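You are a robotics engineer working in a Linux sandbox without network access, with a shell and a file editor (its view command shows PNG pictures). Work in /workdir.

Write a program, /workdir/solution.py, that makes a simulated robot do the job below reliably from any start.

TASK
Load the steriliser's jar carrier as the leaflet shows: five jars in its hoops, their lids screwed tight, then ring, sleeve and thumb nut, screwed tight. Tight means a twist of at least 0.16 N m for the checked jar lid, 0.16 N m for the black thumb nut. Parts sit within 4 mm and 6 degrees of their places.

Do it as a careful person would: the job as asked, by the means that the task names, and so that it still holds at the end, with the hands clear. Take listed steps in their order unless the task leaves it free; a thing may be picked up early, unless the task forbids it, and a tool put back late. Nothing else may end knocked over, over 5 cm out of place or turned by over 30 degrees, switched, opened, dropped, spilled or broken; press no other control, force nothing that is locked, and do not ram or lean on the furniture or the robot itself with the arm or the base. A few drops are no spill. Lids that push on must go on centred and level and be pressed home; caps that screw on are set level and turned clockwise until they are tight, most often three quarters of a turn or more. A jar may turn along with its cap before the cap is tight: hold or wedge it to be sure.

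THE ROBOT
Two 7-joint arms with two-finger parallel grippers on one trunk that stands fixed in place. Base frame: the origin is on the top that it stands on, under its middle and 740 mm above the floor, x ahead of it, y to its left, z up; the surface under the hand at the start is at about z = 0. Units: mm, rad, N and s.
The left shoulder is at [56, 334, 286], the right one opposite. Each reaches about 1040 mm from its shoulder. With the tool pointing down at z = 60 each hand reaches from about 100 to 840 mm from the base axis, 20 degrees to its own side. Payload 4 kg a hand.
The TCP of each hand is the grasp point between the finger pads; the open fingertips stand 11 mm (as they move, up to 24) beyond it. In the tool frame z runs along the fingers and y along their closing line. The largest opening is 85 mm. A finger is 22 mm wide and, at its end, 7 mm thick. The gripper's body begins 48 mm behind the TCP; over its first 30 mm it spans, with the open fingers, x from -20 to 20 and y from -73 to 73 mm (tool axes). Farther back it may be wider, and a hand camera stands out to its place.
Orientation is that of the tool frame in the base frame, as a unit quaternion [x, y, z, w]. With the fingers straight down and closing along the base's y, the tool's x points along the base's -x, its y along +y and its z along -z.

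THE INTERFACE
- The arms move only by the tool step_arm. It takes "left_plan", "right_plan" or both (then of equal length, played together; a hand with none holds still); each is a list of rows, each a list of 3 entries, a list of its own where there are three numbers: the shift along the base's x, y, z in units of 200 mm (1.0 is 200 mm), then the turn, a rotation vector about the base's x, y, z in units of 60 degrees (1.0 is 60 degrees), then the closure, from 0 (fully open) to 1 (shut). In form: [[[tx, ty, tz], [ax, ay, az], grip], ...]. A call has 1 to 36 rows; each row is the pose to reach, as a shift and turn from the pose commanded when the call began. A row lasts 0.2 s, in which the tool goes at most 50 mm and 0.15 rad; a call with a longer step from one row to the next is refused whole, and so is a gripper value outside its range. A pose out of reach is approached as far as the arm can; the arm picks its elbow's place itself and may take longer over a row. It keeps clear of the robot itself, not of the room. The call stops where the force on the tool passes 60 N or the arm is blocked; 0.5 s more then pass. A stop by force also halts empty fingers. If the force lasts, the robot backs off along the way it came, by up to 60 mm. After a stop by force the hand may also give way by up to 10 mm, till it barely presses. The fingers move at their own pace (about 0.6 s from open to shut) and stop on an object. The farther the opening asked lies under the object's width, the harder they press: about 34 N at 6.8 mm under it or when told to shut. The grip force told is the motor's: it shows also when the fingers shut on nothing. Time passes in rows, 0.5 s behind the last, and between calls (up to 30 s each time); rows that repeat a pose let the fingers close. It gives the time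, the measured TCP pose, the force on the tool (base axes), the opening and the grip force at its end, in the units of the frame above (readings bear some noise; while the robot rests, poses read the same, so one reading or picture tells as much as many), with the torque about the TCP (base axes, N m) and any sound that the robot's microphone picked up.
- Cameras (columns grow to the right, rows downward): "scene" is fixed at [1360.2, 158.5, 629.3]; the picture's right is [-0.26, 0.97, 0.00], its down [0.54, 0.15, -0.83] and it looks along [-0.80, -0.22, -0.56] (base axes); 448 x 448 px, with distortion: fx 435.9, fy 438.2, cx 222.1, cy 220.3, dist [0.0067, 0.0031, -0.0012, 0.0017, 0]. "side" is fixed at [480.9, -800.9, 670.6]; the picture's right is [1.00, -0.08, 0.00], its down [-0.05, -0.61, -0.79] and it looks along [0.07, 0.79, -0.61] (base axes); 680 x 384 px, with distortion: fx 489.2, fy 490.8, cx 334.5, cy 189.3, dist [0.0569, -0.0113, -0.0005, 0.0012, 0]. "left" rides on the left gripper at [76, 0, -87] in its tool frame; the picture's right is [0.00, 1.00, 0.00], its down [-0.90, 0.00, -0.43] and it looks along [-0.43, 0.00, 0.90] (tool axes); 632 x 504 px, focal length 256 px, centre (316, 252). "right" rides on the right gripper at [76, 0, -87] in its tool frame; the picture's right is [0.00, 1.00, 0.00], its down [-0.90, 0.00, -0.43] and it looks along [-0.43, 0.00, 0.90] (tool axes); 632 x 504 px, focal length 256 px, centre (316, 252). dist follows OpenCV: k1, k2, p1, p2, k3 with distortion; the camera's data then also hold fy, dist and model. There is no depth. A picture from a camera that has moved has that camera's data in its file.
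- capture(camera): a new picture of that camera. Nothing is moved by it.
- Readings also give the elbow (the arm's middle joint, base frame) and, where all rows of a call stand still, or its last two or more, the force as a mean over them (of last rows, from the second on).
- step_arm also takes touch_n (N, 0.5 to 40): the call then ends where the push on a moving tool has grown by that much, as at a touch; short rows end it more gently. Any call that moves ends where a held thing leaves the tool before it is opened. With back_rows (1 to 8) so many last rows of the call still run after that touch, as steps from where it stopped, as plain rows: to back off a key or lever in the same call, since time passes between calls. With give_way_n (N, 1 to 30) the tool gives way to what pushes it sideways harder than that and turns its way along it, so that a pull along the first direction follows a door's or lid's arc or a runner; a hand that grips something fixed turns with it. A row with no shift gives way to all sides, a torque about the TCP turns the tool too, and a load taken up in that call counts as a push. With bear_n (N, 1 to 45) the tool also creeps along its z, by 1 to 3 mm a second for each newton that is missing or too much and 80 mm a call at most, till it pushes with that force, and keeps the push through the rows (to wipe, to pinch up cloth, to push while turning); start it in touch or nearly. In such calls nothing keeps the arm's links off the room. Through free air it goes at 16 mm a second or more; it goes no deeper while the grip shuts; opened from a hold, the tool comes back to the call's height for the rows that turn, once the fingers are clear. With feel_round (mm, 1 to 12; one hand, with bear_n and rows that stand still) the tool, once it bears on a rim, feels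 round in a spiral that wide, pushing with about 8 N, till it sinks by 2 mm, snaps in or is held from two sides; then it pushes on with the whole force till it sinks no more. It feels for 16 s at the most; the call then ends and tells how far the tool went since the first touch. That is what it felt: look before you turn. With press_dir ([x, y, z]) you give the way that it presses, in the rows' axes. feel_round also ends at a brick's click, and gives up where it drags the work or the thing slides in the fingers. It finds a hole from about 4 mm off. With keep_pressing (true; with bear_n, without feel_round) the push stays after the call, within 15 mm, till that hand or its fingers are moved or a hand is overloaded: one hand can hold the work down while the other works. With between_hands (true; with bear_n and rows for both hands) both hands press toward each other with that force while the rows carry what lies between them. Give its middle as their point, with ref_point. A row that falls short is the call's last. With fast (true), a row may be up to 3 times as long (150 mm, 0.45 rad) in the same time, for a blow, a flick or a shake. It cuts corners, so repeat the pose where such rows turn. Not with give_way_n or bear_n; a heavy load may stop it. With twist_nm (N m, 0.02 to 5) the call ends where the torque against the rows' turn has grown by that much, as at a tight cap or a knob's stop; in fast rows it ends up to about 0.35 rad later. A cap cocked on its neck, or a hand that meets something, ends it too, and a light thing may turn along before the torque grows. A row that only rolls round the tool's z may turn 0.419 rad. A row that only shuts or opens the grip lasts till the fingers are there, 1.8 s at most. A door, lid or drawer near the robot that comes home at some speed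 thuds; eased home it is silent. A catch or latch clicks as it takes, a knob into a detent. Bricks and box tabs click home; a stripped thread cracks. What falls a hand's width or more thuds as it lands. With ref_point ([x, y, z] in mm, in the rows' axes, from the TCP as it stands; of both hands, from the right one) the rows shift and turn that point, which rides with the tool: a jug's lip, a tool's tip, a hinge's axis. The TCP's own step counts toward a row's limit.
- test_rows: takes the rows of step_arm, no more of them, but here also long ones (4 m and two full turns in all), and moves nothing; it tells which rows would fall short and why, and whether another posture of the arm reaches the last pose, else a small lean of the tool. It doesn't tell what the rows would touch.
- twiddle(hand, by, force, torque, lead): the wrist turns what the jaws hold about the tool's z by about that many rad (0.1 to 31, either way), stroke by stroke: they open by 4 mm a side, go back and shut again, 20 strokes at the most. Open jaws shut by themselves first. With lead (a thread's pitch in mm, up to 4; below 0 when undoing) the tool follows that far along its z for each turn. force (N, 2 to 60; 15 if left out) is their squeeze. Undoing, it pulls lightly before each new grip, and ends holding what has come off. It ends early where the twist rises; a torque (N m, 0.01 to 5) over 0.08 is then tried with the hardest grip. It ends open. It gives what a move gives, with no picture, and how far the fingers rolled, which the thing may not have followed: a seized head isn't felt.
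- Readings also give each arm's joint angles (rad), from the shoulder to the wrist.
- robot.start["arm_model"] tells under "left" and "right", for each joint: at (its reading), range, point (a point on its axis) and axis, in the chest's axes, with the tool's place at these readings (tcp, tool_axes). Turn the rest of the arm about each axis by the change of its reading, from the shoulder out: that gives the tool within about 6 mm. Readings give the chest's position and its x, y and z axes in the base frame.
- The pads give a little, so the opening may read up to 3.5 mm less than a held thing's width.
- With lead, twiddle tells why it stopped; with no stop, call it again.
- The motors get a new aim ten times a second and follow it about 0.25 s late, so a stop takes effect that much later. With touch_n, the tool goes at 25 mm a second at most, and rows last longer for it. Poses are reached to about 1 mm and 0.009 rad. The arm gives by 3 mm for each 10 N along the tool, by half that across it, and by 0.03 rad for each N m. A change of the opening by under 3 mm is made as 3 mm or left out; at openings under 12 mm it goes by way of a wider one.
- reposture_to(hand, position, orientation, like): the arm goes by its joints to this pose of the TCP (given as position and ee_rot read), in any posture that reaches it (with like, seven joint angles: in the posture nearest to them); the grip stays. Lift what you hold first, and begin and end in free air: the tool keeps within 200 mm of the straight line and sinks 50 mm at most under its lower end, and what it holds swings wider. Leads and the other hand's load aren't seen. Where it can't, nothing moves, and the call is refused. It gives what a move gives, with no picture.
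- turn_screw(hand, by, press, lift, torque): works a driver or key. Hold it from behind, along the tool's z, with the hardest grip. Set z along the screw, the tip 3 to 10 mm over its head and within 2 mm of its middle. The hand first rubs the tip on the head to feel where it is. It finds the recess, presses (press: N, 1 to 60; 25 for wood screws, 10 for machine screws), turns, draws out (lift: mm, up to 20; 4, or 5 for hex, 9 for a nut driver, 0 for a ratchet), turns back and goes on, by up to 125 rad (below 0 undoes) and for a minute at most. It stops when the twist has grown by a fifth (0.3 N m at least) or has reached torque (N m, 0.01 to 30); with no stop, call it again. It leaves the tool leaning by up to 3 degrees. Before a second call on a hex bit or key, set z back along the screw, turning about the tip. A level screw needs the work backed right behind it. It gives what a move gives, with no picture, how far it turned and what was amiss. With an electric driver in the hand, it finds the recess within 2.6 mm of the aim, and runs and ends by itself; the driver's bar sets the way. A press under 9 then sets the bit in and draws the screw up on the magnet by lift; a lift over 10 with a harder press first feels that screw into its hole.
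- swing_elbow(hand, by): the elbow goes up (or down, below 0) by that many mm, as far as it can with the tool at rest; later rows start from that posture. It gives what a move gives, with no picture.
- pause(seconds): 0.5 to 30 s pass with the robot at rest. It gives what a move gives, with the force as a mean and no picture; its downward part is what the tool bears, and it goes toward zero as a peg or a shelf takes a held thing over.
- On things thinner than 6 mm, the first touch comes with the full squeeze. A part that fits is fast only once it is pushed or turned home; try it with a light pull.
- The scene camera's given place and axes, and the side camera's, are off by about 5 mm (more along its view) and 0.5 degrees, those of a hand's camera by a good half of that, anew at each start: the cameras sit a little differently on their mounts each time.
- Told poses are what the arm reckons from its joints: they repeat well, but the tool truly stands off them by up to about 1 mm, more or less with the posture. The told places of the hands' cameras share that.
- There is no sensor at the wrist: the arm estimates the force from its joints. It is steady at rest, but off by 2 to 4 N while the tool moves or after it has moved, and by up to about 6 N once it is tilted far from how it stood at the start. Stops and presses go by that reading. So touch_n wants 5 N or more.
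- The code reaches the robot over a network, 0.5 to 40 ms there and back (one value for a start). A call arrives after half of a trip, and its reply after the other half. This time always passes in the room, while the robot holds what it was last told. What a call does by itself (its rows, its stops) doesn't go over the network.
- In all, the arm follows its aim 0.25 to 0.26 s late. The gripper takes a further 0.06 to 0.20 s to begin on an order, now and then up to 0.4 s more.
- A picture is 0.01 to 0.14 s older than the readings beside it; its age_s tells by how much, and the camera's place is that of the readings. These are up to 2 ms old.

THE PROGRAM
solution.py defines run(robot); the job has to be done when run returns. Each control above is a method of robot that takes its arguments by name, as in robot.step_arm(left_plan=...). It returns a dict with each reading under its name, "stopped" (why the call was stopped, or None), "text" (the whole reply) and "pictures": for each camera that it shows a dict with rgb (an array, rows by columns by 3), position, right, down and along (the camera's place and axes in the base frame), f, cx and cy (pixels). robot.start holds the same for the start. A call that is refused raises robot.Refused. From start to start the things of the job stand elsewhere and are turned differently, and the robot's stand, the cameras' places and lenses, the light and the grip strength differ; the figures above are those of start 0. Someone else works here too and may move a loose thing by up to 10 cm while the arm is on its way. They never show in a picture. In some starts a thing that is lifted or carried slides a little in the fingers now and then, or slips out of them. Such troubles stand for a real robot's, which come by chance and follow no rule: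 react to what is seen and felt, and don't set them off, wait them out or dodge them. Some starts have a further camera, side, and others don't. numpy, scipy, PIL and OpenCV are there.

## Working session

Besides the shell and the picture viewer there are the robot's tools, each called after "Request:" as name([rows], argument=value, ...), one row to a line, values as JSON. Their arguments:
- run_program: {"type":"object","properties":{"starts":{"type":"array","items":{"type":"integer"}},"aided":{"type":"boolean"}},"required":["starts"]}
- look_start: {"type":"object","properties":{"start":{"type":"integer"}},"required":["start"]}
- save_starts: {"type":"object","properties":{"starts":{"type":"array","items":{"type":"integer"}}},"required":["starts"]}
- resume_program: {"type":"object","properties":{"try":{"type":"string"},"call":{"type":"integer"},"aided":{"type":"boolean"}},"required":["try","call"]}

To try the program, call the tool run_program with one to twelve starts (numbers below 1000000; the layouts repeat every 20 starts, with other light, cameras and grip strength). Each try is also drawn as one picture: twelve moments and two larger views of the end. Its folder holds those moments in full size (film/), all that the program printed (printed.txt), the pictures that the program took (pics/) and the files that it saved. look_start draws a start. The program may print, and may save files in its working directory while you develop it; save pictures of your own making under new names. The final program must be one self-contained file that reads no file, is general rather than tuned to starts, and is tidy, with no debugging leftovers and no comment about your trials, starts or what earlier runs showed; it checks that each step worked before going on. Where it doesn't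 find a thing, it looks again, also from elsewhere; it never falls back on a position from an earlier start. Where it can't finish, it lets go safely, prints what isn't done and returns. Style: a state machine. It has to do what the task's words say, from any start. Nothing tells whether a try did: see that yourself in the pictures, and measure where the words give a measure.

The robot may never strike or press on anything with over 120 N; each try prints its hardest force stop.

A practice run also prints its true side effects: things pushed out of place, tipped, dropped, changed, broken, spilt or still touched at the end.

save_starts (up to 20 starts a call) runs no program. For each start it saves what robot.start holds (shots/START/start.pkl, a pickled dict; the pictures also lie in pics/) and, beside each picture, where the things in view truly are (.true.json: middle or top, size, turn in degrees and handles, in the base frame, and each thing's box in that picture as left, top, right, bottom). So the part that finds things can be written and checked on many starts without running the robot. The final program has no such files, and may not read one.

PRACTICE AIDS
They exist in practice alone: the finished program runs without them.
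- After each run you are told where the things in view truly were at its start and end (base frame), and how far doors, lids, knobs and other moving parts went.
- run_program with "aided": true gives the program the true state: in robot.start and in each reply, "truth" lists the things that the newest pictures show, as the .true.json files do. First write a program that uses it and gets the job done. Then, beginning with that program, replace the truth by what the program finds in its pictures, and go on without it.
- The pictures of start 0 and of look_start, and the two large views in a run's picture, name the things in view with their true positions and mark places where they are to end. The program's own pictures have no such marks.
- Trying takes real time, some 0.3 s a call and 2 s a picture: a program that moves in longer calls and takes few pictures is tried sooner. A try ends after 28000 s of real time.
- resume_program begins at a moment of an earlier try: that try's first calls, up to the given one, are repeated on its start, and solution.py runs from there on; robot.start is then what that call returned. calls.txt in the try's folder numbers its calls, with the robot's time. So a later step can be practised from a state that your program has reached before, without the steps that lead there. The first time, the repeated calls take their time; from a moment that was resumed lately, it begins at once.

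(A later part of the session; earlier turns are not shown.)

```bash
cd /workdir && md5sum solution.py v/solution_052.py && ls src dev && wc -l src/*.py && diff -r v/src_052 src
```

```text
a81f80fd2eb8305dee520eba4c6360a7  solution.py
a81f80fd2eb8305dee520eba4c6360a7  v/solution_052.py
dev:
b1.py
b2.py
b3.py
b4.py
c1.py
c2.py
c3.py
c4.py
c5.py
c6.py
c7.py
ck.py
common.py
crop.py
crop2.py
data.py
drops.py
ds.py
e1.py
e2.py
e3.py
ed.py
edit36.py
edit37.py
edit38.py
edit39.py
edit40.py
edit41.py
edit42.py
edit43.py
edit44.py
edit45.py
ends040.py
f1.py
final.sh
force_shift.py
h1.py
h2.py
h3.py
h4.py
h5.py
h6.py
h7.py
h8.py
h9.py
hd.py
hd2.py
hd3.py
hd4.py
hd5.py
held.py
hook.py
ins.py
ins2.py
k0.py
lean.py
lf.py
lib.py
lidev.py
lj.py
lj2.py
lj3.py
log.py
lr.py
lr2.py
lr3.py
lr4.py
lr5.py
lr6.py
m1.py
m2.py
map.py
mk.sh
mkstate.py
mock.py
mock2.py
mock3.py
mont.py
mounts.py
moved.py
off.py
ov1.py
ov2.py
p1.py
p2.py
p3.py
par.sh
picmap.py
pl.py
q1.py
q2.py
q3.py
reg.py
reg2.py
rel.py
retight.py
ringspin.py
rr.py
s227.py
sheet.py
sl.sh
slip.py
stop_jars.py
stop_lids.py
stop_tight.py
surv.py
sv1.py
sv2.py
sv3.py
sv4.py
t1.py
t2.py
tl.py
tm.py
tr.sh
truth.py
tw.py
undef.py
v1.py
v2.py
v3.py
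x10.py
x11.py
x12.py
x13.py
x2.py
x3.py
x4.py
x5.py
x6.py
x7.py
x8.py
x9.py
xa.py
xlib.py
y1.py

src:
a_geom.py
b_world.py
c_view.py
d_find.py
e_plan.py
f_job.py
   171 src/a_geom.py
   624 src/b_world.py
   208 src/c_view.py
   613 src/d_find.py
   376 src/e_plan.py
   539 src/f_job.py
  2531 total
diff -r v/src_052/b_world.py src/b_world.py
75c75,80
<         """The name of its outline; a sleeve with one end raised shows that end as a standing one does."""
---
>         """The name of its outline; a sleeve with one end raised shows that end as a standing one does.
> 
>         Off the board the shiny ring may be lighter or darker than what is behind it.
>         """
>         if self.kind == "ring" and self.centre[2] > BOARD_TOP + self.height:
>             return "raised ring"
diff -r v/src_052/d_find.py src/d_find.py
76c76,80
<              (NEAR, 3.3, 74.2, 1, 1.1, -1.1, -1.1, .9), (FAR, 3.3, 74.2, 1, 1.1, -1.1, -1.1, .8)]}
---
>              (NEAR, 3.3, 74.2, 1, 1.1, -1.1, -1.1, .9), (FAR, 3.3, 74.2, 1, 1.1, -1.1, -1.1, .8)],
>     "raised ring": [(NEAR, 22.3, 4, 1, -1.2, 0, 0, .8), (FAR, 22.3, 4, 1, -1.2, 0, 0, .8),
>                     (NEAR, 22, 11, 1, 0, 0, 0, .4), (FAR, 22, 11.3, 1, 0, 0, 0, .4),
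>                     (NEAR, 3.3, 57.4, 1, 0, 0, 0, .5), (FAR, 3.3, 57.4, 1, 0, 0, 0, .5),
>                     (NEAR, 3.3, 74.2, 1, 0, 0, 0, .7), (FAR, 3.3, 74.2, 1, 0, 0, 0, .7)]}
330,334c334,336
< def candidates(world, look, views, count, others, places):
<     """Fits of parts that look like this at the likeliest of the places, each with how well it fits."""
<     kind = look.split()[-1]
<     centres, axes = resting_poses(world, look, places)
<     sights = [(view, view.clear) for view in views]
---
> def likeliest(look, views, centres, axes, count):
>     """Of many poses, those in which the views best show a part that looks like this."""
>     kind, sights = look.split()[-1], [(view, view.clear) for view in views]
337,338c339,345
<     guesses = [Thing(kind, pose[:3], pose[3:])
<                for pose in peaks(np.hstack([centres, axes]), values, 0.8 * SIZES[kind][0] + 6, count)]
---
>     return [Thing(kind, pose[:3], pose[3:])
>             for pose in peaks(np.hstack([centres, axes]), values, 0.8 * SIZES[kind][0] + 6, count)]
> 
> 
> def candidates(world, look, views, count, others, places):
>     """Fits of parts that look like this at the likeliest of the places, each with how well it fits."""
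>     guesses = likeliest(look, views, *resting_poses(world, look, places), count)
340c347
<         guesses += [Thing(kind, guess.centre + shift * guess.axis, -guess.axis) for guess in guesses
---
>         guesses += [Thing("jar", guess.centre + shift * guess.axis, -guess.axis) for guess in guesses
406a414,431
> def stray_ring(world, views, others):
>     """The ring where it lies on the jars or leans against them from the board; or None."""
>     (radius, height), steps = SIZES["ring"], np.arange(-180, 181, 4.0)
>     places = np.stack(np.meshgrid(steps, steps, [0.0]), -1).reshape(-1, 3)
>     away = np.linalg.norm(places, axis=1)
>     on_top = places[away < PLATE_RADIUS] + UP * (SEATS["ring"] + height / 2)
>     poses = [(on_top, np.tile(UP, (len(on_top), 1)))]
>     for tilt, skew in itertools.product(np.arange(0.45, 1.4, 0.1), np.arange(-0.6, 0.61, 0.15)):
>         beside = (away > radius) & (away < PLATE_RADIUS + radius * math.cos(tilt))
>         out = places[beside] / away[beside, None] @ rot(skew * UP)
>         poses.append((places[beside] + UP * (BOARD_TOP + radius * math.sin(tilt) + height / 2 * math.cos(tilt)),
>                       math.cos(tilt) * UP + math.sin(tilt) * out))
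>     centres, axes = (np.vstack(column) for column in zip(*poses))
>     guesses = likeliest("raised ring", views, world.carrier.centre + centres, axes, 3)
>     ring, value = max((settle(world, guess, views, others) for guess in guesses), key=lambda result: result[1])
>     return ring if value > 0.4 else None
> 
> 
585,586c610,612
<     while sum(thing.kind == "lid" for thing in known) < COUNTS["lid"] and (lid := stray_lid(world, views, known)):
<         known.append(lid)
---
>     for kind, stray in ("lid", stray_lid), ("ring", stray_ring):
>         while sum(thing.kind == kind for thing in known) < COUNTS[kind] and (found := stray(world, views, known)):
>             known.append(found)
```

```bash
cd /workdir && cat dev/lr6.py dev/mkstate.py dev/hook.py dev/mk.sh dev/final.sh dev/ed.py
```

```text
exec(open('/workdir/dev/lr.py').read().split("if __name__=='__main__':\n  for")[0])
_s=settle
def settle(*a):
    r=_s(*a); print('    ',a[1],'->',r); return r
for views in SETS:
    t=time.time(); print(stray_ring(w,views,w.fitted()),round(time.time()-t,1))
exec(open('/workdir/dev/mounts.py').read().split("if __name__")[0])
import pickle
T={314:dict(jars=[(495,50),(405,-39),(530,-19),(476,-75),(418,38)],ring=(634,111,23),sleeve=(771,194,20),nut=(842,188,8.5)),
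   317:dict(jars=[(492,-36),(584,51),(458,36),(570,-25),(515,90)],ring=(669,146,23),sleeve=(800,253,20),nut=(739,306,8.5))}
for s,t in T.items():
    M,w,_=mounts('052_start%d'%s); things=[]
    th=lambda k,c,slot=None:dict(kind=k,centre=list(map(float,c)),axis=[0,0,1.],spin=0.,slot=slot,tight=False,screwed=k=='lid')
    for j in t['jars']:
        slot=min(range(5),key=lambda k:gap(w.hoop(k),vec(*j,0)))
        things+=[th('jar',(*j,53.4),slot),th('lid',(*j,83.05),slot)]
    things+=[th(k,t[k]) for k in ('ring','sleeve','nut')]
    fl=lambda f:(*f.centre[:2].tolist(),f.yaw)
    pickle.dump(dict(things=things,carrier=fl(w.carrier),board=fl(w.board),leaflet=fl(w.leaflet),mounts={k:v.tolist() for k,v in M.items()},hand='left'),open('/tmp/st%d.pkl'%s,'wb'))
    print(s,fl(w.carrier),fl(w.board),fl(w.leaflet),[x['slot'] for x in things])
# usage: hook.py runs/TRY/state_N.pkl [first state] > /tmp/hook.py
import sys,pickle,json
s=json.loads(json.dumps(pickle.load(open(sys.argv[1],'rb')),default=float))
print('''
def RESUME(j):
    s=%r; w=j.world
    for t in s['things']:
        th=Thing(t['kind'],t['centre'],t['axis'],t['spin'],t['slot']); th.twist=0.5*t['tight']; th.screwed=bool(t['screwed']); w.things.append(th)
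    for k in 'carrier','board','leaflet': setattr(w,k,Flat(*s[k]))
    w.pegs=[w.board.to_base((320,10,0))]
    for h in j.rig.hands: h.mount[:]=s['mounts'][h.side]
    j.hand=j.rig.hands[s['hand']=='right']; j.calibrated=True; j.searches=1
    global MOST_TROUBLES; MOST_TROUBLES=6
    if %r: j.start=getattr(j,%r)
'''%(s,len(sys.argv)>2,sys.argv[-1]))
#!/bin/bash
cd /workdir; cat src/*.py dev/log.py $@ > solution.py; python3 -m pyflakes solution.py 2>/dev/null | head; python3 -c "import ast;ast.parse(open('/workdir/solution.py').read())"; wc -l solution.py
#!/bin/bash
cd /workdir; cat src/*.py > solution.py; python3 -c "import ast;ast.parse(open('/workdir/solution.py').read())"; awk 'length>120' solution.py; wc -l solution.py; md5sum solution.py
def sub(path, old, new, count=1):
    s=open(path).read()
    assert s.count(old)>=1, (path, old)
    assert count!=1 or s.count(old)==1, (path, old, s.count(old))
    open(path,'w').write(s.replace(old,new))
def cut(path, first, last, new):
    """replace from the start of `first` up to (not including) `last` (None: end of file)"""
    s=open(path).read(); assert s.count(first)==1,(first,s.count(first)); i=s.index(first)
    j=len(s) if last is None else s.index(last,i+1)
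    open(path,'w').write(s[:i]+new+s[j:])
A,B,C,D,E,F=('/workdir/src/%s.py'%n for n in('a_geom','b_world','c_view','d_find','e_plan','f_job'))
```

```bash
cd /workdir && cat src/a_geom.py src/c_view.py
```

```text
"""Loads the steriliser's jar carrier: five jars, their lids, then ring, sleeve and thumb nut.

The hands' cameras find the carrier by the holes in its plate and the parts by their outlines. Each part is measured
from close by, carried low, checked in the fingers and lowered until it is felt to rest in its place. A lid is screwed
down and then tightened while the other hand holds its jar. The states of the job are the methods of Job.

Lengths are in mm, angles in rad and twists in N m; places are in the base frame unless told otherwise.
"""

import itertools
import math

import cv2
import numpy as np
from scipy import ndimage, sparse
from scipy.optimize import least_squares
from scipy.sparse.csgraph import dijkstra
from scipy.spatial.transform import Rotation

# ---------------------------------------------------------------- geometry

UP = np.array([0.0, 0.0, 1.0])
FINGERS_DOWN = np.diag([-1.0, 1.0, -1.0])
LENS = np.array([76.0, 0.0, -87.0])
LENS_AXES = np.array([[0, -0.9022, -0.4313], [1, 0, 0], [0, -0.4313, 0.9022]])


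def vec(*values):
    return np.array(values, float)


def unit(v):
    return np.asarray(v, float) / max(np.linalg.norm(v), 1e-12)


def norm(v):
    return float(np.linalg.norm(v))


def rot(rotvec):
    return Rotation.from_rotvec(rotvec).as_matrix()


def rotvec(matrix):
    return Rotation.from_matrix(matrix).as_rotvec()


def heading(angle):
    return vec(math.cos(angle), math.sin(angle), 0)


def bearing(v):
    return math.atan2(v[1], v[0])


def wrap(angle):
    return (angle + np.pi) % (2 * np.pi) - np.pi


def at_height(p, z):
    return vec(p[0], p[1], z)


def gap(a, b):
    """Distance between two places as seen from above."""
    return math.hypot(a[0] - b[0], a[1] - b[1])


def angle_between(a, b):
    return math.acos(float(np.clip(unit(a) @ unit(b), -1, 1)))


def swing(a, b):
    """The smallest rotation that takes direction a to direction b."""
    axis = np.cross(a, b)
    if norm(axis) < 1e-9:
        return np.eye(3) if np.dot(a, b) > 0 else rot(np.pi * across(a)[0])
    return rot(unit(axis) * angle_between(a, b))


def across(axis):
    """Two unit vectors at right angles to an axis and to each other."""
    u = unit(np.cross(axis, UP if abs(unit(axis)[2]) < 0.9 else vec(0, -1, 0)))
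    return u, np.cross(unit(axis), u)


def tool(yaw, pitch=0.0):
    """Fingers down with the camera looking along yaw; pitch lifts the fingertips that way."""
    return rot(yaw * UP) @ rot(vec(0, -pitch, 0)) @ FINGERS_DOWN


def skew(v):
    return np.array([[0, -v[2], v[1]], [v[2], 0, -v[0]], [-v[1], v[0], 0]], float)


class Chain:
    """Kinematics of one seven-joint arm, for many postures at once."""

    def __init__(self, model, chest):
        self.low, self.high = np.array(model["range"]).T
        self.axes = np.array([unit(a) for a in model["axis"]])
        self.points = np.array(model["point"]) + chest
        self.tcp = np.array(model["tcp"]) + chest
        self.frame = Rotation.from_matrix(np.array(model["tool_axes"]).T).as_matrix()
        p, R, points, axes = self.forward(-np.array(model["at"]))
        self.tcp, self.frame, self.points, self.axes = p[0], R[0], points[0], axes[0]
        self.shoulder = at_height(self.points[0], self.points[1][2])
        self.upper, self.fore = np.diff(self.points[[1, 3, 5], 2])
        self.hand = self.tcp[2] - self.points[5][2]
        self.signs = np.sign(self.axes.sum(1))

    def forward(self, q):
        """Tool place and axes, and a point and direction on each joint's axis."""
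        q = np.atleast_2d(q)
        R, t = np.tile(np.eye(3), (len(q), 1, 1)), np.zeros((len(q), 3))
        points, axes = np.empty((len(q), 7, 3)), np.empty((len(q), 7, 3))
        sin, cos = np.sin(q)[:, :, None, None], np.cos(q)[:, :, None, None]
        for i in range(7):
            points[:, i], axes[:, i] = R @ self.points[i] + t, R @ self.axes[i]
            K = skew(self.axes[i])
            R = R @ (np.eye(3) + sin[:, i] * K + (1 - cos[:, i]) * (K @ K))
            t = points[:, i] - R @ self.points[i]
        return R @ self.tcp + t, R @ self.frame, points, axes

    def refine(self, q, p, R, rounds=8):
        """The postures nearest to q that reach the pose, and which of them truly do."""
        q = np.atleast_2d(q).copy()
        for i in range(rounds + 1):
            tcp, frame, points, axes = self.forward(q)
            turn = Rotation.from_matrix(R @ frame.transpose(0, 2, 1)).as_rotvec()
            miss = np.hstack([(p - tcp) / 300, turn])
            good = np.abs(miss).max(1) < 2e-4
            if good.all() or i == rounds:
                break
            J = np.concatenate([np.cross(axes, tcp[:, None] - points) / 300, axes], axis=2)
            step = (J @ np.linalg.solve(J.transpose(0, 2, 1) @ J + 1e-5 * np.eye(6), miss[..., None]))[..., 0]
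            q += step * np.minimum(1, 0.5 / np.maximum(np.abs(step).max(1, keepdims=True), 1e-9))
        return q, good

    def slack(self, q):
        """How far the nearest joint is from its end."""
        return np.minimum(q - self.low, self.high - q).min(-1)

    def postures(self, p, R, swivels=np.radians(np.arange(-90, 91, 15))):
        """Postures that reach the pose, with the elbow swung to several places."""
        reach = p - self.hand * R[:, 2] - self.shoulder
        d = norm(reach)
        if not 235 < d < self.upper + self.fore - 4:
            return np.empty((0, 7))
        line = reach / d
        high = unit(UP - line[2] * line)
        along = (d * d + self.upper ** 2 - self.fore ** 2) / (2 * d)
        out = math.sqrt(self.upper ** 2 - along ** 2)
        upper = (along * line + out * (np.cos(swivels)[:, None] * high
                                       + np.sin(swivels)[:, None] * np.cross(line, high))) / self.upper
        fore = (reach - self.upper * upper) / self.fore
        hinge = np.cross(upper, fore)
        hinge /= np.linalg.norm(hinge, axis=1, keepdims=True)
        first = euler_zyz(np.stack([np.cross(hinge, upper), hinge, upper], axis=2))
        last = euler_zyz(np.stack([np.cross(hinge, fore), hinge, fore], axis=1) @ R @ self.frame.T)
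        bend = np.arccos(np.clip((upper * fore).sum(1), -1, 1))
        q = np.column_stack([first, bend, last])
        leaning_back = q * vec(1, -1, 1, 1, 1, 1, 1) + vec(np.pi, 0, np.pi, 0, 0, 0, 0)
        q = np.where((np.abs(q[:, 2]) > 2.4)[:, None], leaning_back, q)
        q, good = self.refine(wrap(q * self.signs), p, R)
        return q[good & (self.slack(q) > 0.04)]


def euler_zyz(R):
    return np.column_stack([np.arctan2(R[:, 1, 2], R[:, 0, 2]), np.arccos(np.clip(R[:, 2, 2], -1, 1)),
                            np.arctan2(R[:, 2, 1], -R[:, 2, 0])])


# ---------------------------------------------------------------- pictures

def blur(image, sigma):
    return cv2.GaussianBlur(image, (0, 0), sigma)


def sample(image, u, v):
    """The image's values at two-dimensional arrays of columns and rows; zero outside."""
    u, v = np.asarray(u, np.float32), np.asarray(v, np.float32)
    return np.concatenate([cv2.remap(image, u[i:i + 30000], v[i:i + 30000], cv2.INTER_LINEAR)
                           for i in range(0, len(u), 30000)])


class View:
    """A picture of a hand's camera; mount is that camera's offset from its told place."""

    def __init__(self, picture, mount, opening):
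        self.rgb, self.mount, self.opening = np.asarray(picture["rgb"], np.float32), mount, opening
        self.told = np.array(picture["position"], float), Rotation.from_matrix(
            np.array([picture[axis] for axis in ("right", "down", "along")]).T).as_matrix()
        self.focal, self.middle = float(picture["f"]), (float(picture["cx"]) - 0.5, float(picture["cy"]) - 0.5)
        self.edge_maps = {}
        self.clear = self.beside_fingers()

    def camera(self, mount=None):
        mount = self.mount if mount is None else mount
        return self.told[0] + self.told[1] @ mount[:3], self.told[1] @ rot(mount[3:])

    def tool_pose(self):
        R = self.told[1] @ LENS_AXES.T
        return self.told[0] - R @ LENS, R

    def pixels(self, local):
        return local[..., :2] / np.maximum(local[..., 2:], 5) * self.focal + self.middle

    def project(self, points, mount=None):
        place, axes = self.camera(mount)
        return self.pixels((points - place) @ axes)

    def shows(self, point):
        return sample(self.clear, *self.project(point)[:, None, None])[0, 0] > 0.5

    def on_tool(self, points):
        """The pixels of points that are given in the tool frame."""
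        return self.pixels(((points - LENS) @ LENS_AXES - self.mount[:3]) @ rot(self.mount[3:]))

    def fill(self, image, pixels, value):
        cv2.fillConvexPoly(image, cv2.convexHull(np.clip(pixels, -4000, 4000).round().astype(np.int32)), value)

    def beside_fingers(self):
        """One where the picture shows something else than the gripper."""
        clear = np.ones(self.rgb.shape[:2], np.float32)
        y, tip = self.opening / 2, fingertip(self.opening)
        pad = [(x, y + out, tip - back) for x in (-11.5, 11.5) for out, back in ((0, 0), (8, 0), (0, 40), (15, 38))]
        link = [(x, *yz) for x in (-20, 20) for yz in ((y + 2, tip - 40), (y + 16, tip - 38), (y + 34, tip - 52),
                                                       (4, -80), (72, -80))]
        for part in pad, link:
            for mirror in vec(1, 1, 1), vec(1, -1, 1):
                self.fill(clear, self.on_tool(part * mirror), 0)
        clear[int(0.84 * len(clear)):] = 0
        return cv2.erode(clear, np.ones((5, 5)), borderValue=0)

    def beside(self, things):
        """One where the picture shows neither the gripper nor one of these things."""
        seen, (lens, axes) = self.clear.copy(), self.camera()
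        for thing in things:
            centre, axis, radius, half = thing.cylinders()[0]
            rims = np.vstack([circle(centre + end * half * axis, axis, radius + 1, 16) for end in (-1, 1)])
            if ((rims - lens) @ axes[:, 2]).min() > 20:
                self.fill(seen, self.project(rims), 0)
        return seen

    def edges(self, scale):
        """Slopes of light, redness and yellowness, and the run of edges, relative to the contrast round about."""
        scale = scale or (1.4 if self.told[0][2] > 295 else 2.8)
        if scale not in self.edge_maps:
            red, green, blue = np.moveaxis(blur(self.rgb, scale), -1, 0)
            light = (red + green + blue) / 3
            slopes = [np.gradient(layer)[::-1] for layer in (light, (red - green) / (light + 25),
                                                             (green - blue) / (light + 25))]
            slopes[0] = [slope / (light + 25) for slope in slopes[0]]
            maps, faint = [], (0.012 / scale) ** 2
            for x, y in slopes:
                contrast = np.sqrt(blur(x * x + y * y, 2.5 * scale) + faint)
                maps += [x / contrast, y / contrast]
            x, y = np.moveaxis(slopes, 1, 0)
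            contrast = blur((x * x + y * y).sum(0), 2.5 * scale) + 3 * faint
            maps += [(x * x - y * y).sum(0) / contrast / 2, (x * y).sum(0) / contrast]
            self.edge_maps[scale] = np.dstack(maps[:4]), np.dstack(maps[4:])
        return self.edge_maps[scale]

    def redness(self):
        """How thickly the lids' red lies round each pixel."""
        red, green, blue = np.moveaxis(blur(self.rgb, 1), -1, 0)
        plainly = (red - 2 * green + blue > 0.12 * (red + green + blue) + 8).astype(np.float32)
        return blur(cv2.morphologyEx(plainly, cv2.MORPH_CLOSE, np.ones((11, 11))), 8)

    def along_edges(self, points, tangents, scale, seen):
        """The four kinds of edge across short pieces of line (camera axes first), and their length in sight."""
        depth = np.maximum(points[2], 20)
        x, y = points[0] / depth, points[1] / depth
        nx, ny = tangents[1] - y * tangents[2], x * tangents[2] - tangents[0]
        length = np.sqrt(nx * nx + ny * ny) + 1e-6
        nx, ny = nx / length, ny / length
        u, v = x * self.focal + self.middle[0], y * self.focal + self.middle[1]
        a, b = (sample(maps, u, v) for maps in self.edges(scale))
        found = (a[..., 0] * nx + a[..., 1] * ny, a[..., 2] * nx + a[..., 3] * ny, b[..., 0] * nx + b[..., 1] * ny,
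                 b[..., 2] * (nx * nx - ny * ny) + b[..., 3] * 2 * nx * ny)
        return found, sample(seen, u, v) * length * self.focal / depth * (points[2] > 20)

    def from_above(self, centre, half, step, hiding):
        """Brightness and validity of the picture, laid out on a level square."""
        offsets = np.arange(-half, half + step / 2, step)
        places = centre + np.stack(np.meshgrid(offsets, offsets, [0.0]), -1)[:, :, 0]
        u, v = np.moveaxis(self.project(places), -1, 0)
        return sample(self.rgb, u, v).mean(-1), sample(self.beside(hiding), u, v)


def climb(score, start, spread, rounds=14, count=160, seed=0):
    """Finds the highest score near start by sampling ever more closely round the best tries."""
    random, best, spread = np.random.default_rng(seed), np.array(start, float), np.array(spread, float)
    middle, shape = best, np.diag(spread)
    for _ in range(rounds):
        tries = np.vstack([best, middle, middle + random.normal(size=(count, len(best))) @ shape])
        values = score(tries)
        elite = tries[np.argsort(-values)[:count // 8]]
        best, middle = elite[0], elite.mean(0)
        covariance = 0.8 * np.cov(elite.T) + 0.2 * shape.T @ shape + np.diag((0.004 * spread) ** 2)
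        shape = np.linalg.cholesky(covariance).T
    return best, float(values.max())


# ---------------------------------------------------------------- the carrier, known by the holes in its plate

HOLES = np.array([(22 + 13.5 * k) * heading((j + k % 2 / 2) * FIFTH / (2 + k)) + UP * PLATE_TOP
                  for k in range(6) for j in range(10 + 5 * k)])


def dark_spots(view, centre, half, step, hiding=()):
    """How much each place at the plate's level looks like one of its holes, and whether it is in sight."""
    grey, seen = view.from_above(at_height(centre, PLATE_TOP), half, step, hiding)
    grey = np.log(grey + 12)
    spots = blur(grey, 4.5 / step) - blur(grey, 1.6 / step)
    seen = (blur(seen, 3 / step) > 0.9).astype(np.float32)
    return spots * seen / np.sqrt(blur(spots ** 2 * seen, 8 / step) + 0.03 ** 2), seen


def hole_places(tries):
    """The holes, as complex numbers, for tries of x, y and yaw."""
    return (tries[:, :1] + 1j * tries[:, 1:2]) + np.exp(1j * tries[:, 2:]) * (HOLES[:, 0] + 1j * HOLES[:, 1])


def match_holes(view, guess, reach, turn, hiding=()):
    """The carrier near a guess in one view, how surely it is there, and the pixels of the holes seen."""
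    half = PLATE_RADIUS + reach + 15
    spots, seen = dark_spots(view, guess.centre, half, 1.0, hiding)

    def score(tries):
        at = hole_places(tries) + half * (1 + 1j)
        return sample(spots, at.real, at.imag).sum(1) / np.sqrt(sample(seen, at.real, at.imag).sum(1) + 10)

    shifts = np.arange(-reach, reach + 0.1, 2.0)
    tries = np.stack(np.meshgrid(shifts, shifts, guess.yaw + np.arange(-turn, turn, 0.03)), -1).reshape(-1, 3)
    best, sureness = climb(score, tries[score(tries).argmax()], (1, 1, 0.015), 7, 64)
    at = hole_places(best[None])[0] + half * (1 + 1j)
    window = (np.arange(-3, 4) + 1j * np.arange(-3, 4)[:, None]).ravel()
    window = window[np.abs(window) < 3.5]
    for _ in range(4):
        weight = np.maximum(sample(spots, (at[:, None] + window).real, (at[:, None] + window).imag), 0) ** 2
        at = at + weight @ window / (weight.sum(1) + 1e-6)
    found = np.flatnonzero(weight.max(1) > 2.5)
    places = np.column_stack([at.real - half, at.imag - half, np.full(len(at), PLATE_TOP)]) + guess.centre
    return Flat(*(guess.centre[:2] + best[:2]), best[2]), sureness, (found, view.project(places[found]))


def carriers_in(view, centre, half):
    """The likeliest places of the carrier in a wide square."""
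    offsets = np.hypot(*np.meshgrid(*[np.arange(-104, 105, 2.0)] * 2))
    rings = np.cos(2 * np.pi * (offsets - 22) / 13.5) * (np.abs(offsets - 55.75) < 40.5)
    fit = cv2.filter2D(dark_spots(view, centre, half, 2.0)[0], -1, rings, borderType=cv2.BORDER_CONSTANT)
    for _ in range(3):
        row, column = np.unravel_index(fit.argmax(), fit.shape)
        cv2.circle(fit, (int(column), int(row)), 4, 0, -1)
        yield match_holes(view, Flat(centre[0] + 2 * column - half, centre[1] + 2 * row - half, 0), 4, FIFTH / 2)[:2]


def calibrate(views, carrier):
    """Corrects the mount of one hand's camera by its views of the carrier; gives the carrier as it sees it."""
    matches = [(view, *match_holes(view, carrier, 18, 0.05)) for view in views]
    matches = [(view, *holes) for view, _, sureness, holes in matches if sureness > 9]
    if len(matches) < 2:
        raise Trouble("the carrier's holes could not be made out")

    def misses(x):
        holes, slack = Flat(*x[6:9]).to_base(HOLES), x[9:].reshape(-1, 3)
        errors = [(view.project(holes[found] + off, x[:6]) - pixels).ravel()
                  for (view, found, pixels), off in zip(matches, slack)]
        errors = np.r_[np.concatenate(errors) / 0.4, slack.ravel() / 0.2]
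        return np.r_[errors / (1 + errors ** 2 / 2) ** 0.25, x[:3] / vec(1.6, 1.6, 3.4), x[3:6] / 0.004]

    x = least_squares(misses, np.r_[views[0].mount, carrier.centre[:2], carrier.yaw, np.zeros(3 * len(matches))],
                      x_scale="jac", max_nfev=40).x
    views[0].mount[:] = x[:6]
    for view in views:
        view.clear = view.beside_fingers()
    return Flat(*x[6:9])
```

```bash
cd /workdir && sed -n 1,330p src/b_world.py
```

```text
# ---------------------------------------------------------------- the things and the room they take

SIZES = {"jar": (27.0, 66.0), "lid": (26.0, 10.5), "ring": (74.0, 22.0), "sleeve": (10.0, 40.0), "nut": (16.0, 17.0),
         "post": (4.0, 70.0)}
COUNTS = {"jar": 5, "lid": 5, "ring": 1, "sleeve": 1, "nut": 1}
HUB_RADIUS, RING_THICKNESS, COLLAR_RADIUS = 11.0, 3.0, 8.5
BOARD_TOP, BOARD_HALF = 12.0, vec(345, 170)
PLATE_TOP, PLATE_RADIUS = 20.4, 103.0
HOOP_TOP, HOOP_RADIUS, HOOP_CIRCLE = 48.0, 33.0, 66.0
POST_TOP, POST_RADIUS = 171.0, 4.0
SEATS = {"jar": PLATE_TOP, "lid": 80.3, "ring": 88.3, "sleeve": 110.3, "nut": 159.0}
ENTRIES = {"jar": HOOP_TOP, "lid": 86.4, "ring": POST_TOP, "sleeve": POST_TOP, "nut": POST_TOP, "post": POST_TOP}
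SCREWED_DOWN = {"lid": 77.8, "nut": 150.6}
LEAFLET_SIZE, LEAFLET_LEAN = vec(420, 193, 265), 133.0
EASY_REACH, TABLE_SIDE, SHELF_TOP = 695.0, 625.0, 385.0
FIFTH = 2 * np.pi / 5
TIGHT = 0.16


class Trouble(Exception):
    """A step did not work out."""


class Refusal(Trouble):
    """The robot turned a call down, and nothing has moved."""


class Thing:
    """A round part: its middle, its axis (foot to top), its turn about the vertical and its slot in the carrier.

    Of a lid or the nut it is also noted whether it is screwed down, and the twist that it has withstood.
    """

    def __init__(self, kind, centre, axis=UP, spin=0.0, slot=None):
        self.kind, self.centre, self.axis, self.spin = kind, np.array(centre, float), unit(axis), spin
        self.radius, self.height = SIZES[kind]
        self.slot, self.screwed, self.twist = slot, False, 0.0

    @property
    def fitted(self):
        return self.slot is not None

    @property
    def tight(self):
        return self.twist >= TIGHT

    @property
    def flat(self):
        return self.kind in ("lid", "nut", "ring")

    @property
    def tilt(self):
        return angle_between(self.axis, UP)

    @property
    def leaning(self):
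        return abs(math.sin(2 * self.tilt)) > 0.38

    @property
    def lying(self):
        return self.tilt > 0.7 and not self.flat

    @property
    def overturned(self):
        return self.tilt > 2.1 and self.flat

    @property
    def sense(self):
        return -1 if self.overturned else 1

    @property
    def look(self):
        """The name of its outline; a sleeve with one end raised shows that end as a standing one does.

        Off the board the shiny ring may be lighter or darker than what is behind it.
        """
        if self.kind == "ring" and self.centre[2] > BOARD_TOP + self.height:
            return "raised ring"
        return "lying " + self.kind if self.lying and (self.kind == "jar" or self.tilt > 1.35) else self.kind

    @property
    def top(self):
        return self.centre + self.axis * self.height / 2

    @property
    def foot(self):
        return self.centre - self.axis * self.height / 2

    @property
    def grip_width(self):
        return 2 * (HUB_RADIUS if self.kind == "ring" else self.radius)

    def moved(self, R, shift):
        spin = bearing(swing(UP, R @ self.axis).T @ R @ swing(UP, self.axis) @ heading(self.spin))
        return Thing(self.kind, R @ self.centre + shift, R @ self.axis, spin)

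    def levelled(self, floor):
        """The same thing standing on a floor with the end that is lower now."""
        return Thing(self.kind, at_height(self.centre, floor + self.height / 2), self.sense * UP, self.spin)

    def held_from(self, pose):
        """The same thing in the frame of a tool pose."""
        return self.moved(pose[1].T, -pose[1].T @ pose[0])

    def adopt(self, other):
        self.centre, self.axis, self.spin = other.centre, other.axis, other.spin

    def cylinders(self):
        if self.kind != "ring":
            return [(self.centre, self.axis, self.radius, self.height / 2)]
        return [(self.centre, self.axis, HUB_RADIUS, self.height / 2),
                (self.foot + self.axis * RING_THICKNESS / 2, self.axis, self.radius, RING_THICKNESS / 2)]

    def shell(self):
        """Points on the outside, for clearance checks."""
        rims = [circle(c + a * h * end, a, r, 12 if r < 40 else 30)
                for c, a, r, h in self.cylinders() for end in ((-1, 0, 1) if h > 10 else (-1, 1))]
        return np.vstack(rims + [self.foot[None]])


def circle(centre, axis, radius, count):
    u, v = across(axis)
    t = np.arange(count)[:, None] * 2 * np.pi / count
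    return centre + radius * (np.cos(t) * u + np.sin(t) * v)


class Flat:
    """The place and turn of something that stands level: carrier, board or leaflet."""

    def __init__(self, x, y, yaw):
        self.centre, self.yaw = vec(x, y, 0), float(yaw)

    def to_base(self, local):
        return np.asarray(local) @ rot(self.yaw * UP).T + self.centre

    def to_local(self, points):
        return (np.asarray(points) - self.centre) @ rot(self.yaw * UP)


def box_distance(local, half):
    d = np.abs(local) - half
    return np.linalg.norm(np.maximum(d, 0), axis=-1) + np.minimum(d.max(-1), 0)


class World:
    """What is known of the table."""

    def __init__(self):
        self.things = []
        self.carrier = self.board = self.leaflet = None
        self.pegs = []

    def of(self, kind, fitted=None):
        return [t for t in self.things if t.kind == kind and fitted in (None, t.fitted)]

    def fitted(self):
        return [t for t in self.things if t.fitted]

    def in_slot(self, kind, slot):
        return next((t for t in self.of(kind) if t.slot == slot), None)

    def free_slots(self, kind):
        return [slot for slot in range(COUNTS[kind]) if self.in_slot(kind, slot) is None]

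    def hoop(self, slot):
        return self.carrier.centre + HOOP_CIRCLE * heading(self.carrier.yaw + slot * FIFTH)

    def seat(self, kind, slot):
        """A part as it stands when it has just been set in its slot."""
        place = self.hoop(slot) if kind in ("jar", "lid") else self.carrier.centre
        if kind == "lid" and self.in_slot("jar", slot):
            place = self.in_slot("jar", slot).centre
        return Thing(kind, at_height(place, SEATS[kind] + SIZES[kind][1] / 2), UP, self.carrier.yaw, slot)

    def move_carrier(self, carrier):
        """Takes a new place of the carrier over, for the parts in it as well."""
        old = self.carrier or carrier
        self.carrier = Flat(*carrier.centre[:2], old.yaw + wrap(5 * (carrier.yaw - old.yaw)) / 5)
        R = rot((self.carrier.yaw - old.yaw) * UP)
        for thing in self.fitted():
            thing.adopt(thing.moved(R, carrier.centre - R @ old.centre))

    def ring_turn(self, ring):
        """How far the ring's spokes are turned from the hoops."""
        return wrap(5 * (ring.spin - self.carrier.yaw)) / 5

    def within_board(self, p):
        """How far a place lies inside the board's edge; below zero outside."""
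        return -float(box_distance(self.board.to_local(p)[:2], BOARD_HALF))

    def floor(self, p):
        return BOARD_TOP if self.within_board(p) > 0 else 0.0

    def distance(self, points, skip=()):
        """Distance of points from the nearest thing; skip may name things, "floor" and "carrier"."""
        shapes = [(vec(-90, 0, 330), unit(vec(-0.3, 0, 1)), 75, 400), (vec(0, 0, 45), UP, 75, 45)]
        shapes += [c for t in self.things if t not in skip for c in t.cylinders()]
        shapes += [(at_height(peg, 19), UP, 5, 7) for peg in self.pegs]
        if self.carrier is not None and "carrier" not in skip:
            standing = [(self.carrier.centre, PLATE_RADIUS, PLATE_TOP), (self.carrier.centre, POST_RADIUS, POST_TOP)]
            standing += [(self.hoop(slot), HOOP_RADIUS, HOOP_TOP) for slot in range(COUNTS["jar"])]
            shapes += [(at_height(place, top / 2), UP, radius, top / 2) for place, radius, top in standing]
        centres, axes, radii, halves = (np.array(column) for column in zip(*shapes))
        flat = points.reshape(-1, 3)
        along = flat @ axes.T - (centres * axes).sum(1)
        square = (flat ** 2).sum(1)[:, None] - 2 * flat @ centres.T + (centres ** 2).sum(1)
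        side, end = np.sqrt(np.maximum(square - along ** 2, 0)) - radii, np.abs(along) - halves
        d = np.where((side > 0) & (end > 0), np.sqrt(side ** 2 + end ** 2), np.maximum(side, end)).min(1)
        d = np.minimum(d, np.maximum(TABLE_SIDE - np.abs(flat[:, 1]), flat[:, 2] - SHELF_TOP))
        if "floor" not in skip:
            d = np.minimum(d, flat[:, 2])
            if self.board is not None:
                d = np.minimum(d, box_distance(self.board.to_local(flat), vec(*BOARD_HALF, BOARD_TOP)))
        return np.minimum(d, self.leaflet_distance(flat)).reshape(points.shape[:-1])

    def relief(self, places, reach, skip=()):
        """Height of the highest thing within reach of each place; a jar that has not been found may stand anywhere."""
        places = np.pad(places[..., :2], [(0, 0)] * (places.ndim - 1) + [(0, 1)])
        discs = [(vec(60, 330, 0), 65, 400), (vec(60, -330, 0), 65, 400), (vec(0, 0, 0), 90, 400),
                 (self.carrier.centre, PLATE_RADIUS, HOOP_TOP), (self.carrier.centre, POST_RADIUS, POST_TOP)]
        discs += [(peg, 5, 26) for peg in self.pegs]
        for centre, axis, radius, half in [c for t in self.things if t not in skip for c in t.cylinders()]:
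            lean = math.hypot(*axis[:2])
            discs.append((centre, math.hypot(radius, half * lean), centre[2] + half * abs(axis[2]) + radius * lean))
        height = np.where(box_distance(self.board.to_local(places)[..., :2], BOARD_HALF) < reach, BOARD_TOP, 0.0)
        if len(self.of("jar")) < COUNTS["jar"]:
            height[...] = BOARD_TOP + math.hypot(2 * SIZES["jar"][0], SIZES["jar"][1])
        for centre, radius, top in discs:
            near = np.linalg.norm(places[..., :2] - centre[:2], axis=-1) < radius + reach
            height = np.where(near, np.maximum(height, top), height)
        near = box_distance(self.leaflet.to_local(places)[..., :2], LEAFLET_SIZE[:2] / 2) < reach + 25
        return np.where(near, LEAFLET_SIZE[2], height)

    def low_way(self, start, goal, reach, skip, shoulder, cell=10.0):
        """A way, as seen from above, that keeps over low ground, over the board and within an arm's reach."""
        low = np.minimum(start, goal)[:2] - 260
        count = ((np.maximum(start, goal)[:2] + 260 - low) / cell).astype(int)
        places = low + cell * np.stack(np.indices(count), axis=-1)
        inside = -box_distance(self.board.to_local(np.pad(places, ((0, 0), (0, 0), (0, 1))))[..., :2], BOARD_HALF)
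        toll = 1 + np.clip(1 - inside / 50, 0, 3) + np.maximum(self.relief(places, reach + 7, skip) - 14, 0) / 6
        farthest = max(EASY_REACH, gap(start, shoulder), gap(goal, shoulder))
        toll += np.maximum(np.linalg.norm(places - shoulder[:2], axis=-1) - farthest, 0)
        index = np.arange(toll.size).reshape(toll.shape)[2:-2, 2:-2].ravel()
        hops = [(0, 1), (1, 0), (1, 1), (1, -1), (1, 2), (1, -2), (2, 1), (2, -1)]
        ends = np.concatenate([index + i * count[1] + j for i, j in hops])
        lengths = np.repeat([math.hypot(*hop) for hop in hops], len(index))
        index = np.tile(index, len(hops))
        graph = sparse.csr_matrix((lengths * (toll.flat[index] + toll.flat[ends]), (index, ends)), (toll.size,) * 2)
        first, last = (np.ravel_multi_index(np.round((p[:2] - low) / cell).astype(int), count) for p in (start, goal))
        before = dijkstra(graph, False, first, return_predecessors=True)[1]
        nodes = [last]
        while nodes[-1] != first:
            nodes.append(before[nodes[-1]])
        way = np.vstack([start[:2], places.reshape(-1, 2)[nodes[-2:0:-1]], goal[:2]])
        way[1:-1] = ndimage.uniform_filter1d(way, 3, axis=0)[1:-1]
        return way

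    def leaflet_distance(self, points):
        """The leaflet leans back towards its +y; until it is found it may be anywhere."""
        _, depth, height = LEAFLET_SIZE
        if self.leaflet is None:
            return points[:, 2] - height + 10
        local = self.leaflet.to_local(points)
        face = (local + (0, depth / 2, 0)) @ unit(vec(0, -height, LEAFLET_LEAN))
        return np.maximum(box_distance(local - UP * height / 2, LEAFLET_SIZE / 2), face) - 4


# ---------------------------------------------------------------- the arms

FULL_OPENING, SQUEEZE, RETREAT = 85.0, 8.0, 50.0


def fingertip(opening):
    """How far the fingertips stand beyond the TCP."""
    return float(np.interp(opening, [0, 20, 32, 52, 60, 72, 85], [24, 24, 23.3, 20.5, 18.7, 15.4, 11]))


def hand_spheres(opening):
    """Spheres (x, y, z, radius) in the tool frame that cover the gripper."""
    y, tip, shut = opening / 2, fingertip(opening), 1 - opening / FULL_OPENING
    half = [(x, y + out, tip - back, 0) for x in (-11, 0, 11)
            for out, back in ((0, 0), (7, 0), (0, 12), (12, 10), (0, 25), (13, 24), (0, 38), (14, 38))]
    outer = np.linspace(vec(y + 24, tip - 54), vec(62 - 7 * shut ** 2, -88 + 23 * shut), 4)
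    inner = np.linspace(vec(y + 8, tip - 48), vec(13, -82), 4)
    half += [(x, a, b, 10) for x in (-8, 8) for a, b in np.vstack([outer, inner])]
    half += [(0, 10, -66, 18), (0, 28, -82, 20), (-42, 4, -92, 15), (-42, 4, -110, 15), (58, 24, -153, 25)]
    half += [(27 * math.cos(a), 27 * math.sin(a), -108, 13) for a in np.radians([22, 67, 112, 157])]
    middle = [(82, 0, -99, 20), (52, 0, -114, 11), (58, 0, -153, 25)]
    middle += [(0, 0, z, 41) for z in (-135, -170, -205, -240, -275)]
    return np.vstack([half, np.array(half) * vec(1, -1, 1, 1), middle])


def link_spheres(points):
    """Centres and radii of spheres that cover the links, from the foot to the wrist."""
    shoulder, elbow, wrist = points[:, 1], points[:, 3], points[:, 5]
    foot = points[:, 0] * vec(1, 1, 0)
    centres = [foot + UP * z for z in (25, 70, 115, 160, 205)] + [shoulder]
    centres += [shoulder + (elbow - shoulder) * k / 7 for k in range(1, 8)]
    centres += [elbow + (wrist - elbow) * k / 6 for k in range(1, 7)]
    radii = vec(58, 58, 56, 56, 62, 80, 70, 60, 54, 54, 58, 66, 76, 64, 54, 48, 48, 52, 60)
    return np.stack(centres, axis=1), radii


def between(start, end, count):
    """Evenly spaced poses after start, up to end."""
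    turn = rotvec(end[1] @ start[1].T)
    return [(start[0] + (end[0] - start[0]) * k / count, rot(turn * k / count) @ start[1])
            for k in range(1, count + 1)]


def steps_between(start, end, shift, turn):
    return int(max(norm(end[0] - start[0]) / shift, norm(rotvec(end[1] @ start[1].T)) / turn)) + 1


class Rig:
    """The robot with its newest reading."""

    def __init__(self, robot, world):
        self.robot, self.world, self.reading = robot, world, robot.start
        self.hands = [Hand(self, "left"), Hand(self, "right")]

    def call(self, name, **arguments):
        try:
            reply = getattr(self.robot, name)(**arguments)
        except self.robot.Refused as refusal:
            raise Refusal("%s was refused: %s" % (name, refusal))
        self.reading = {**self.reading, **reply}
        return reply
```

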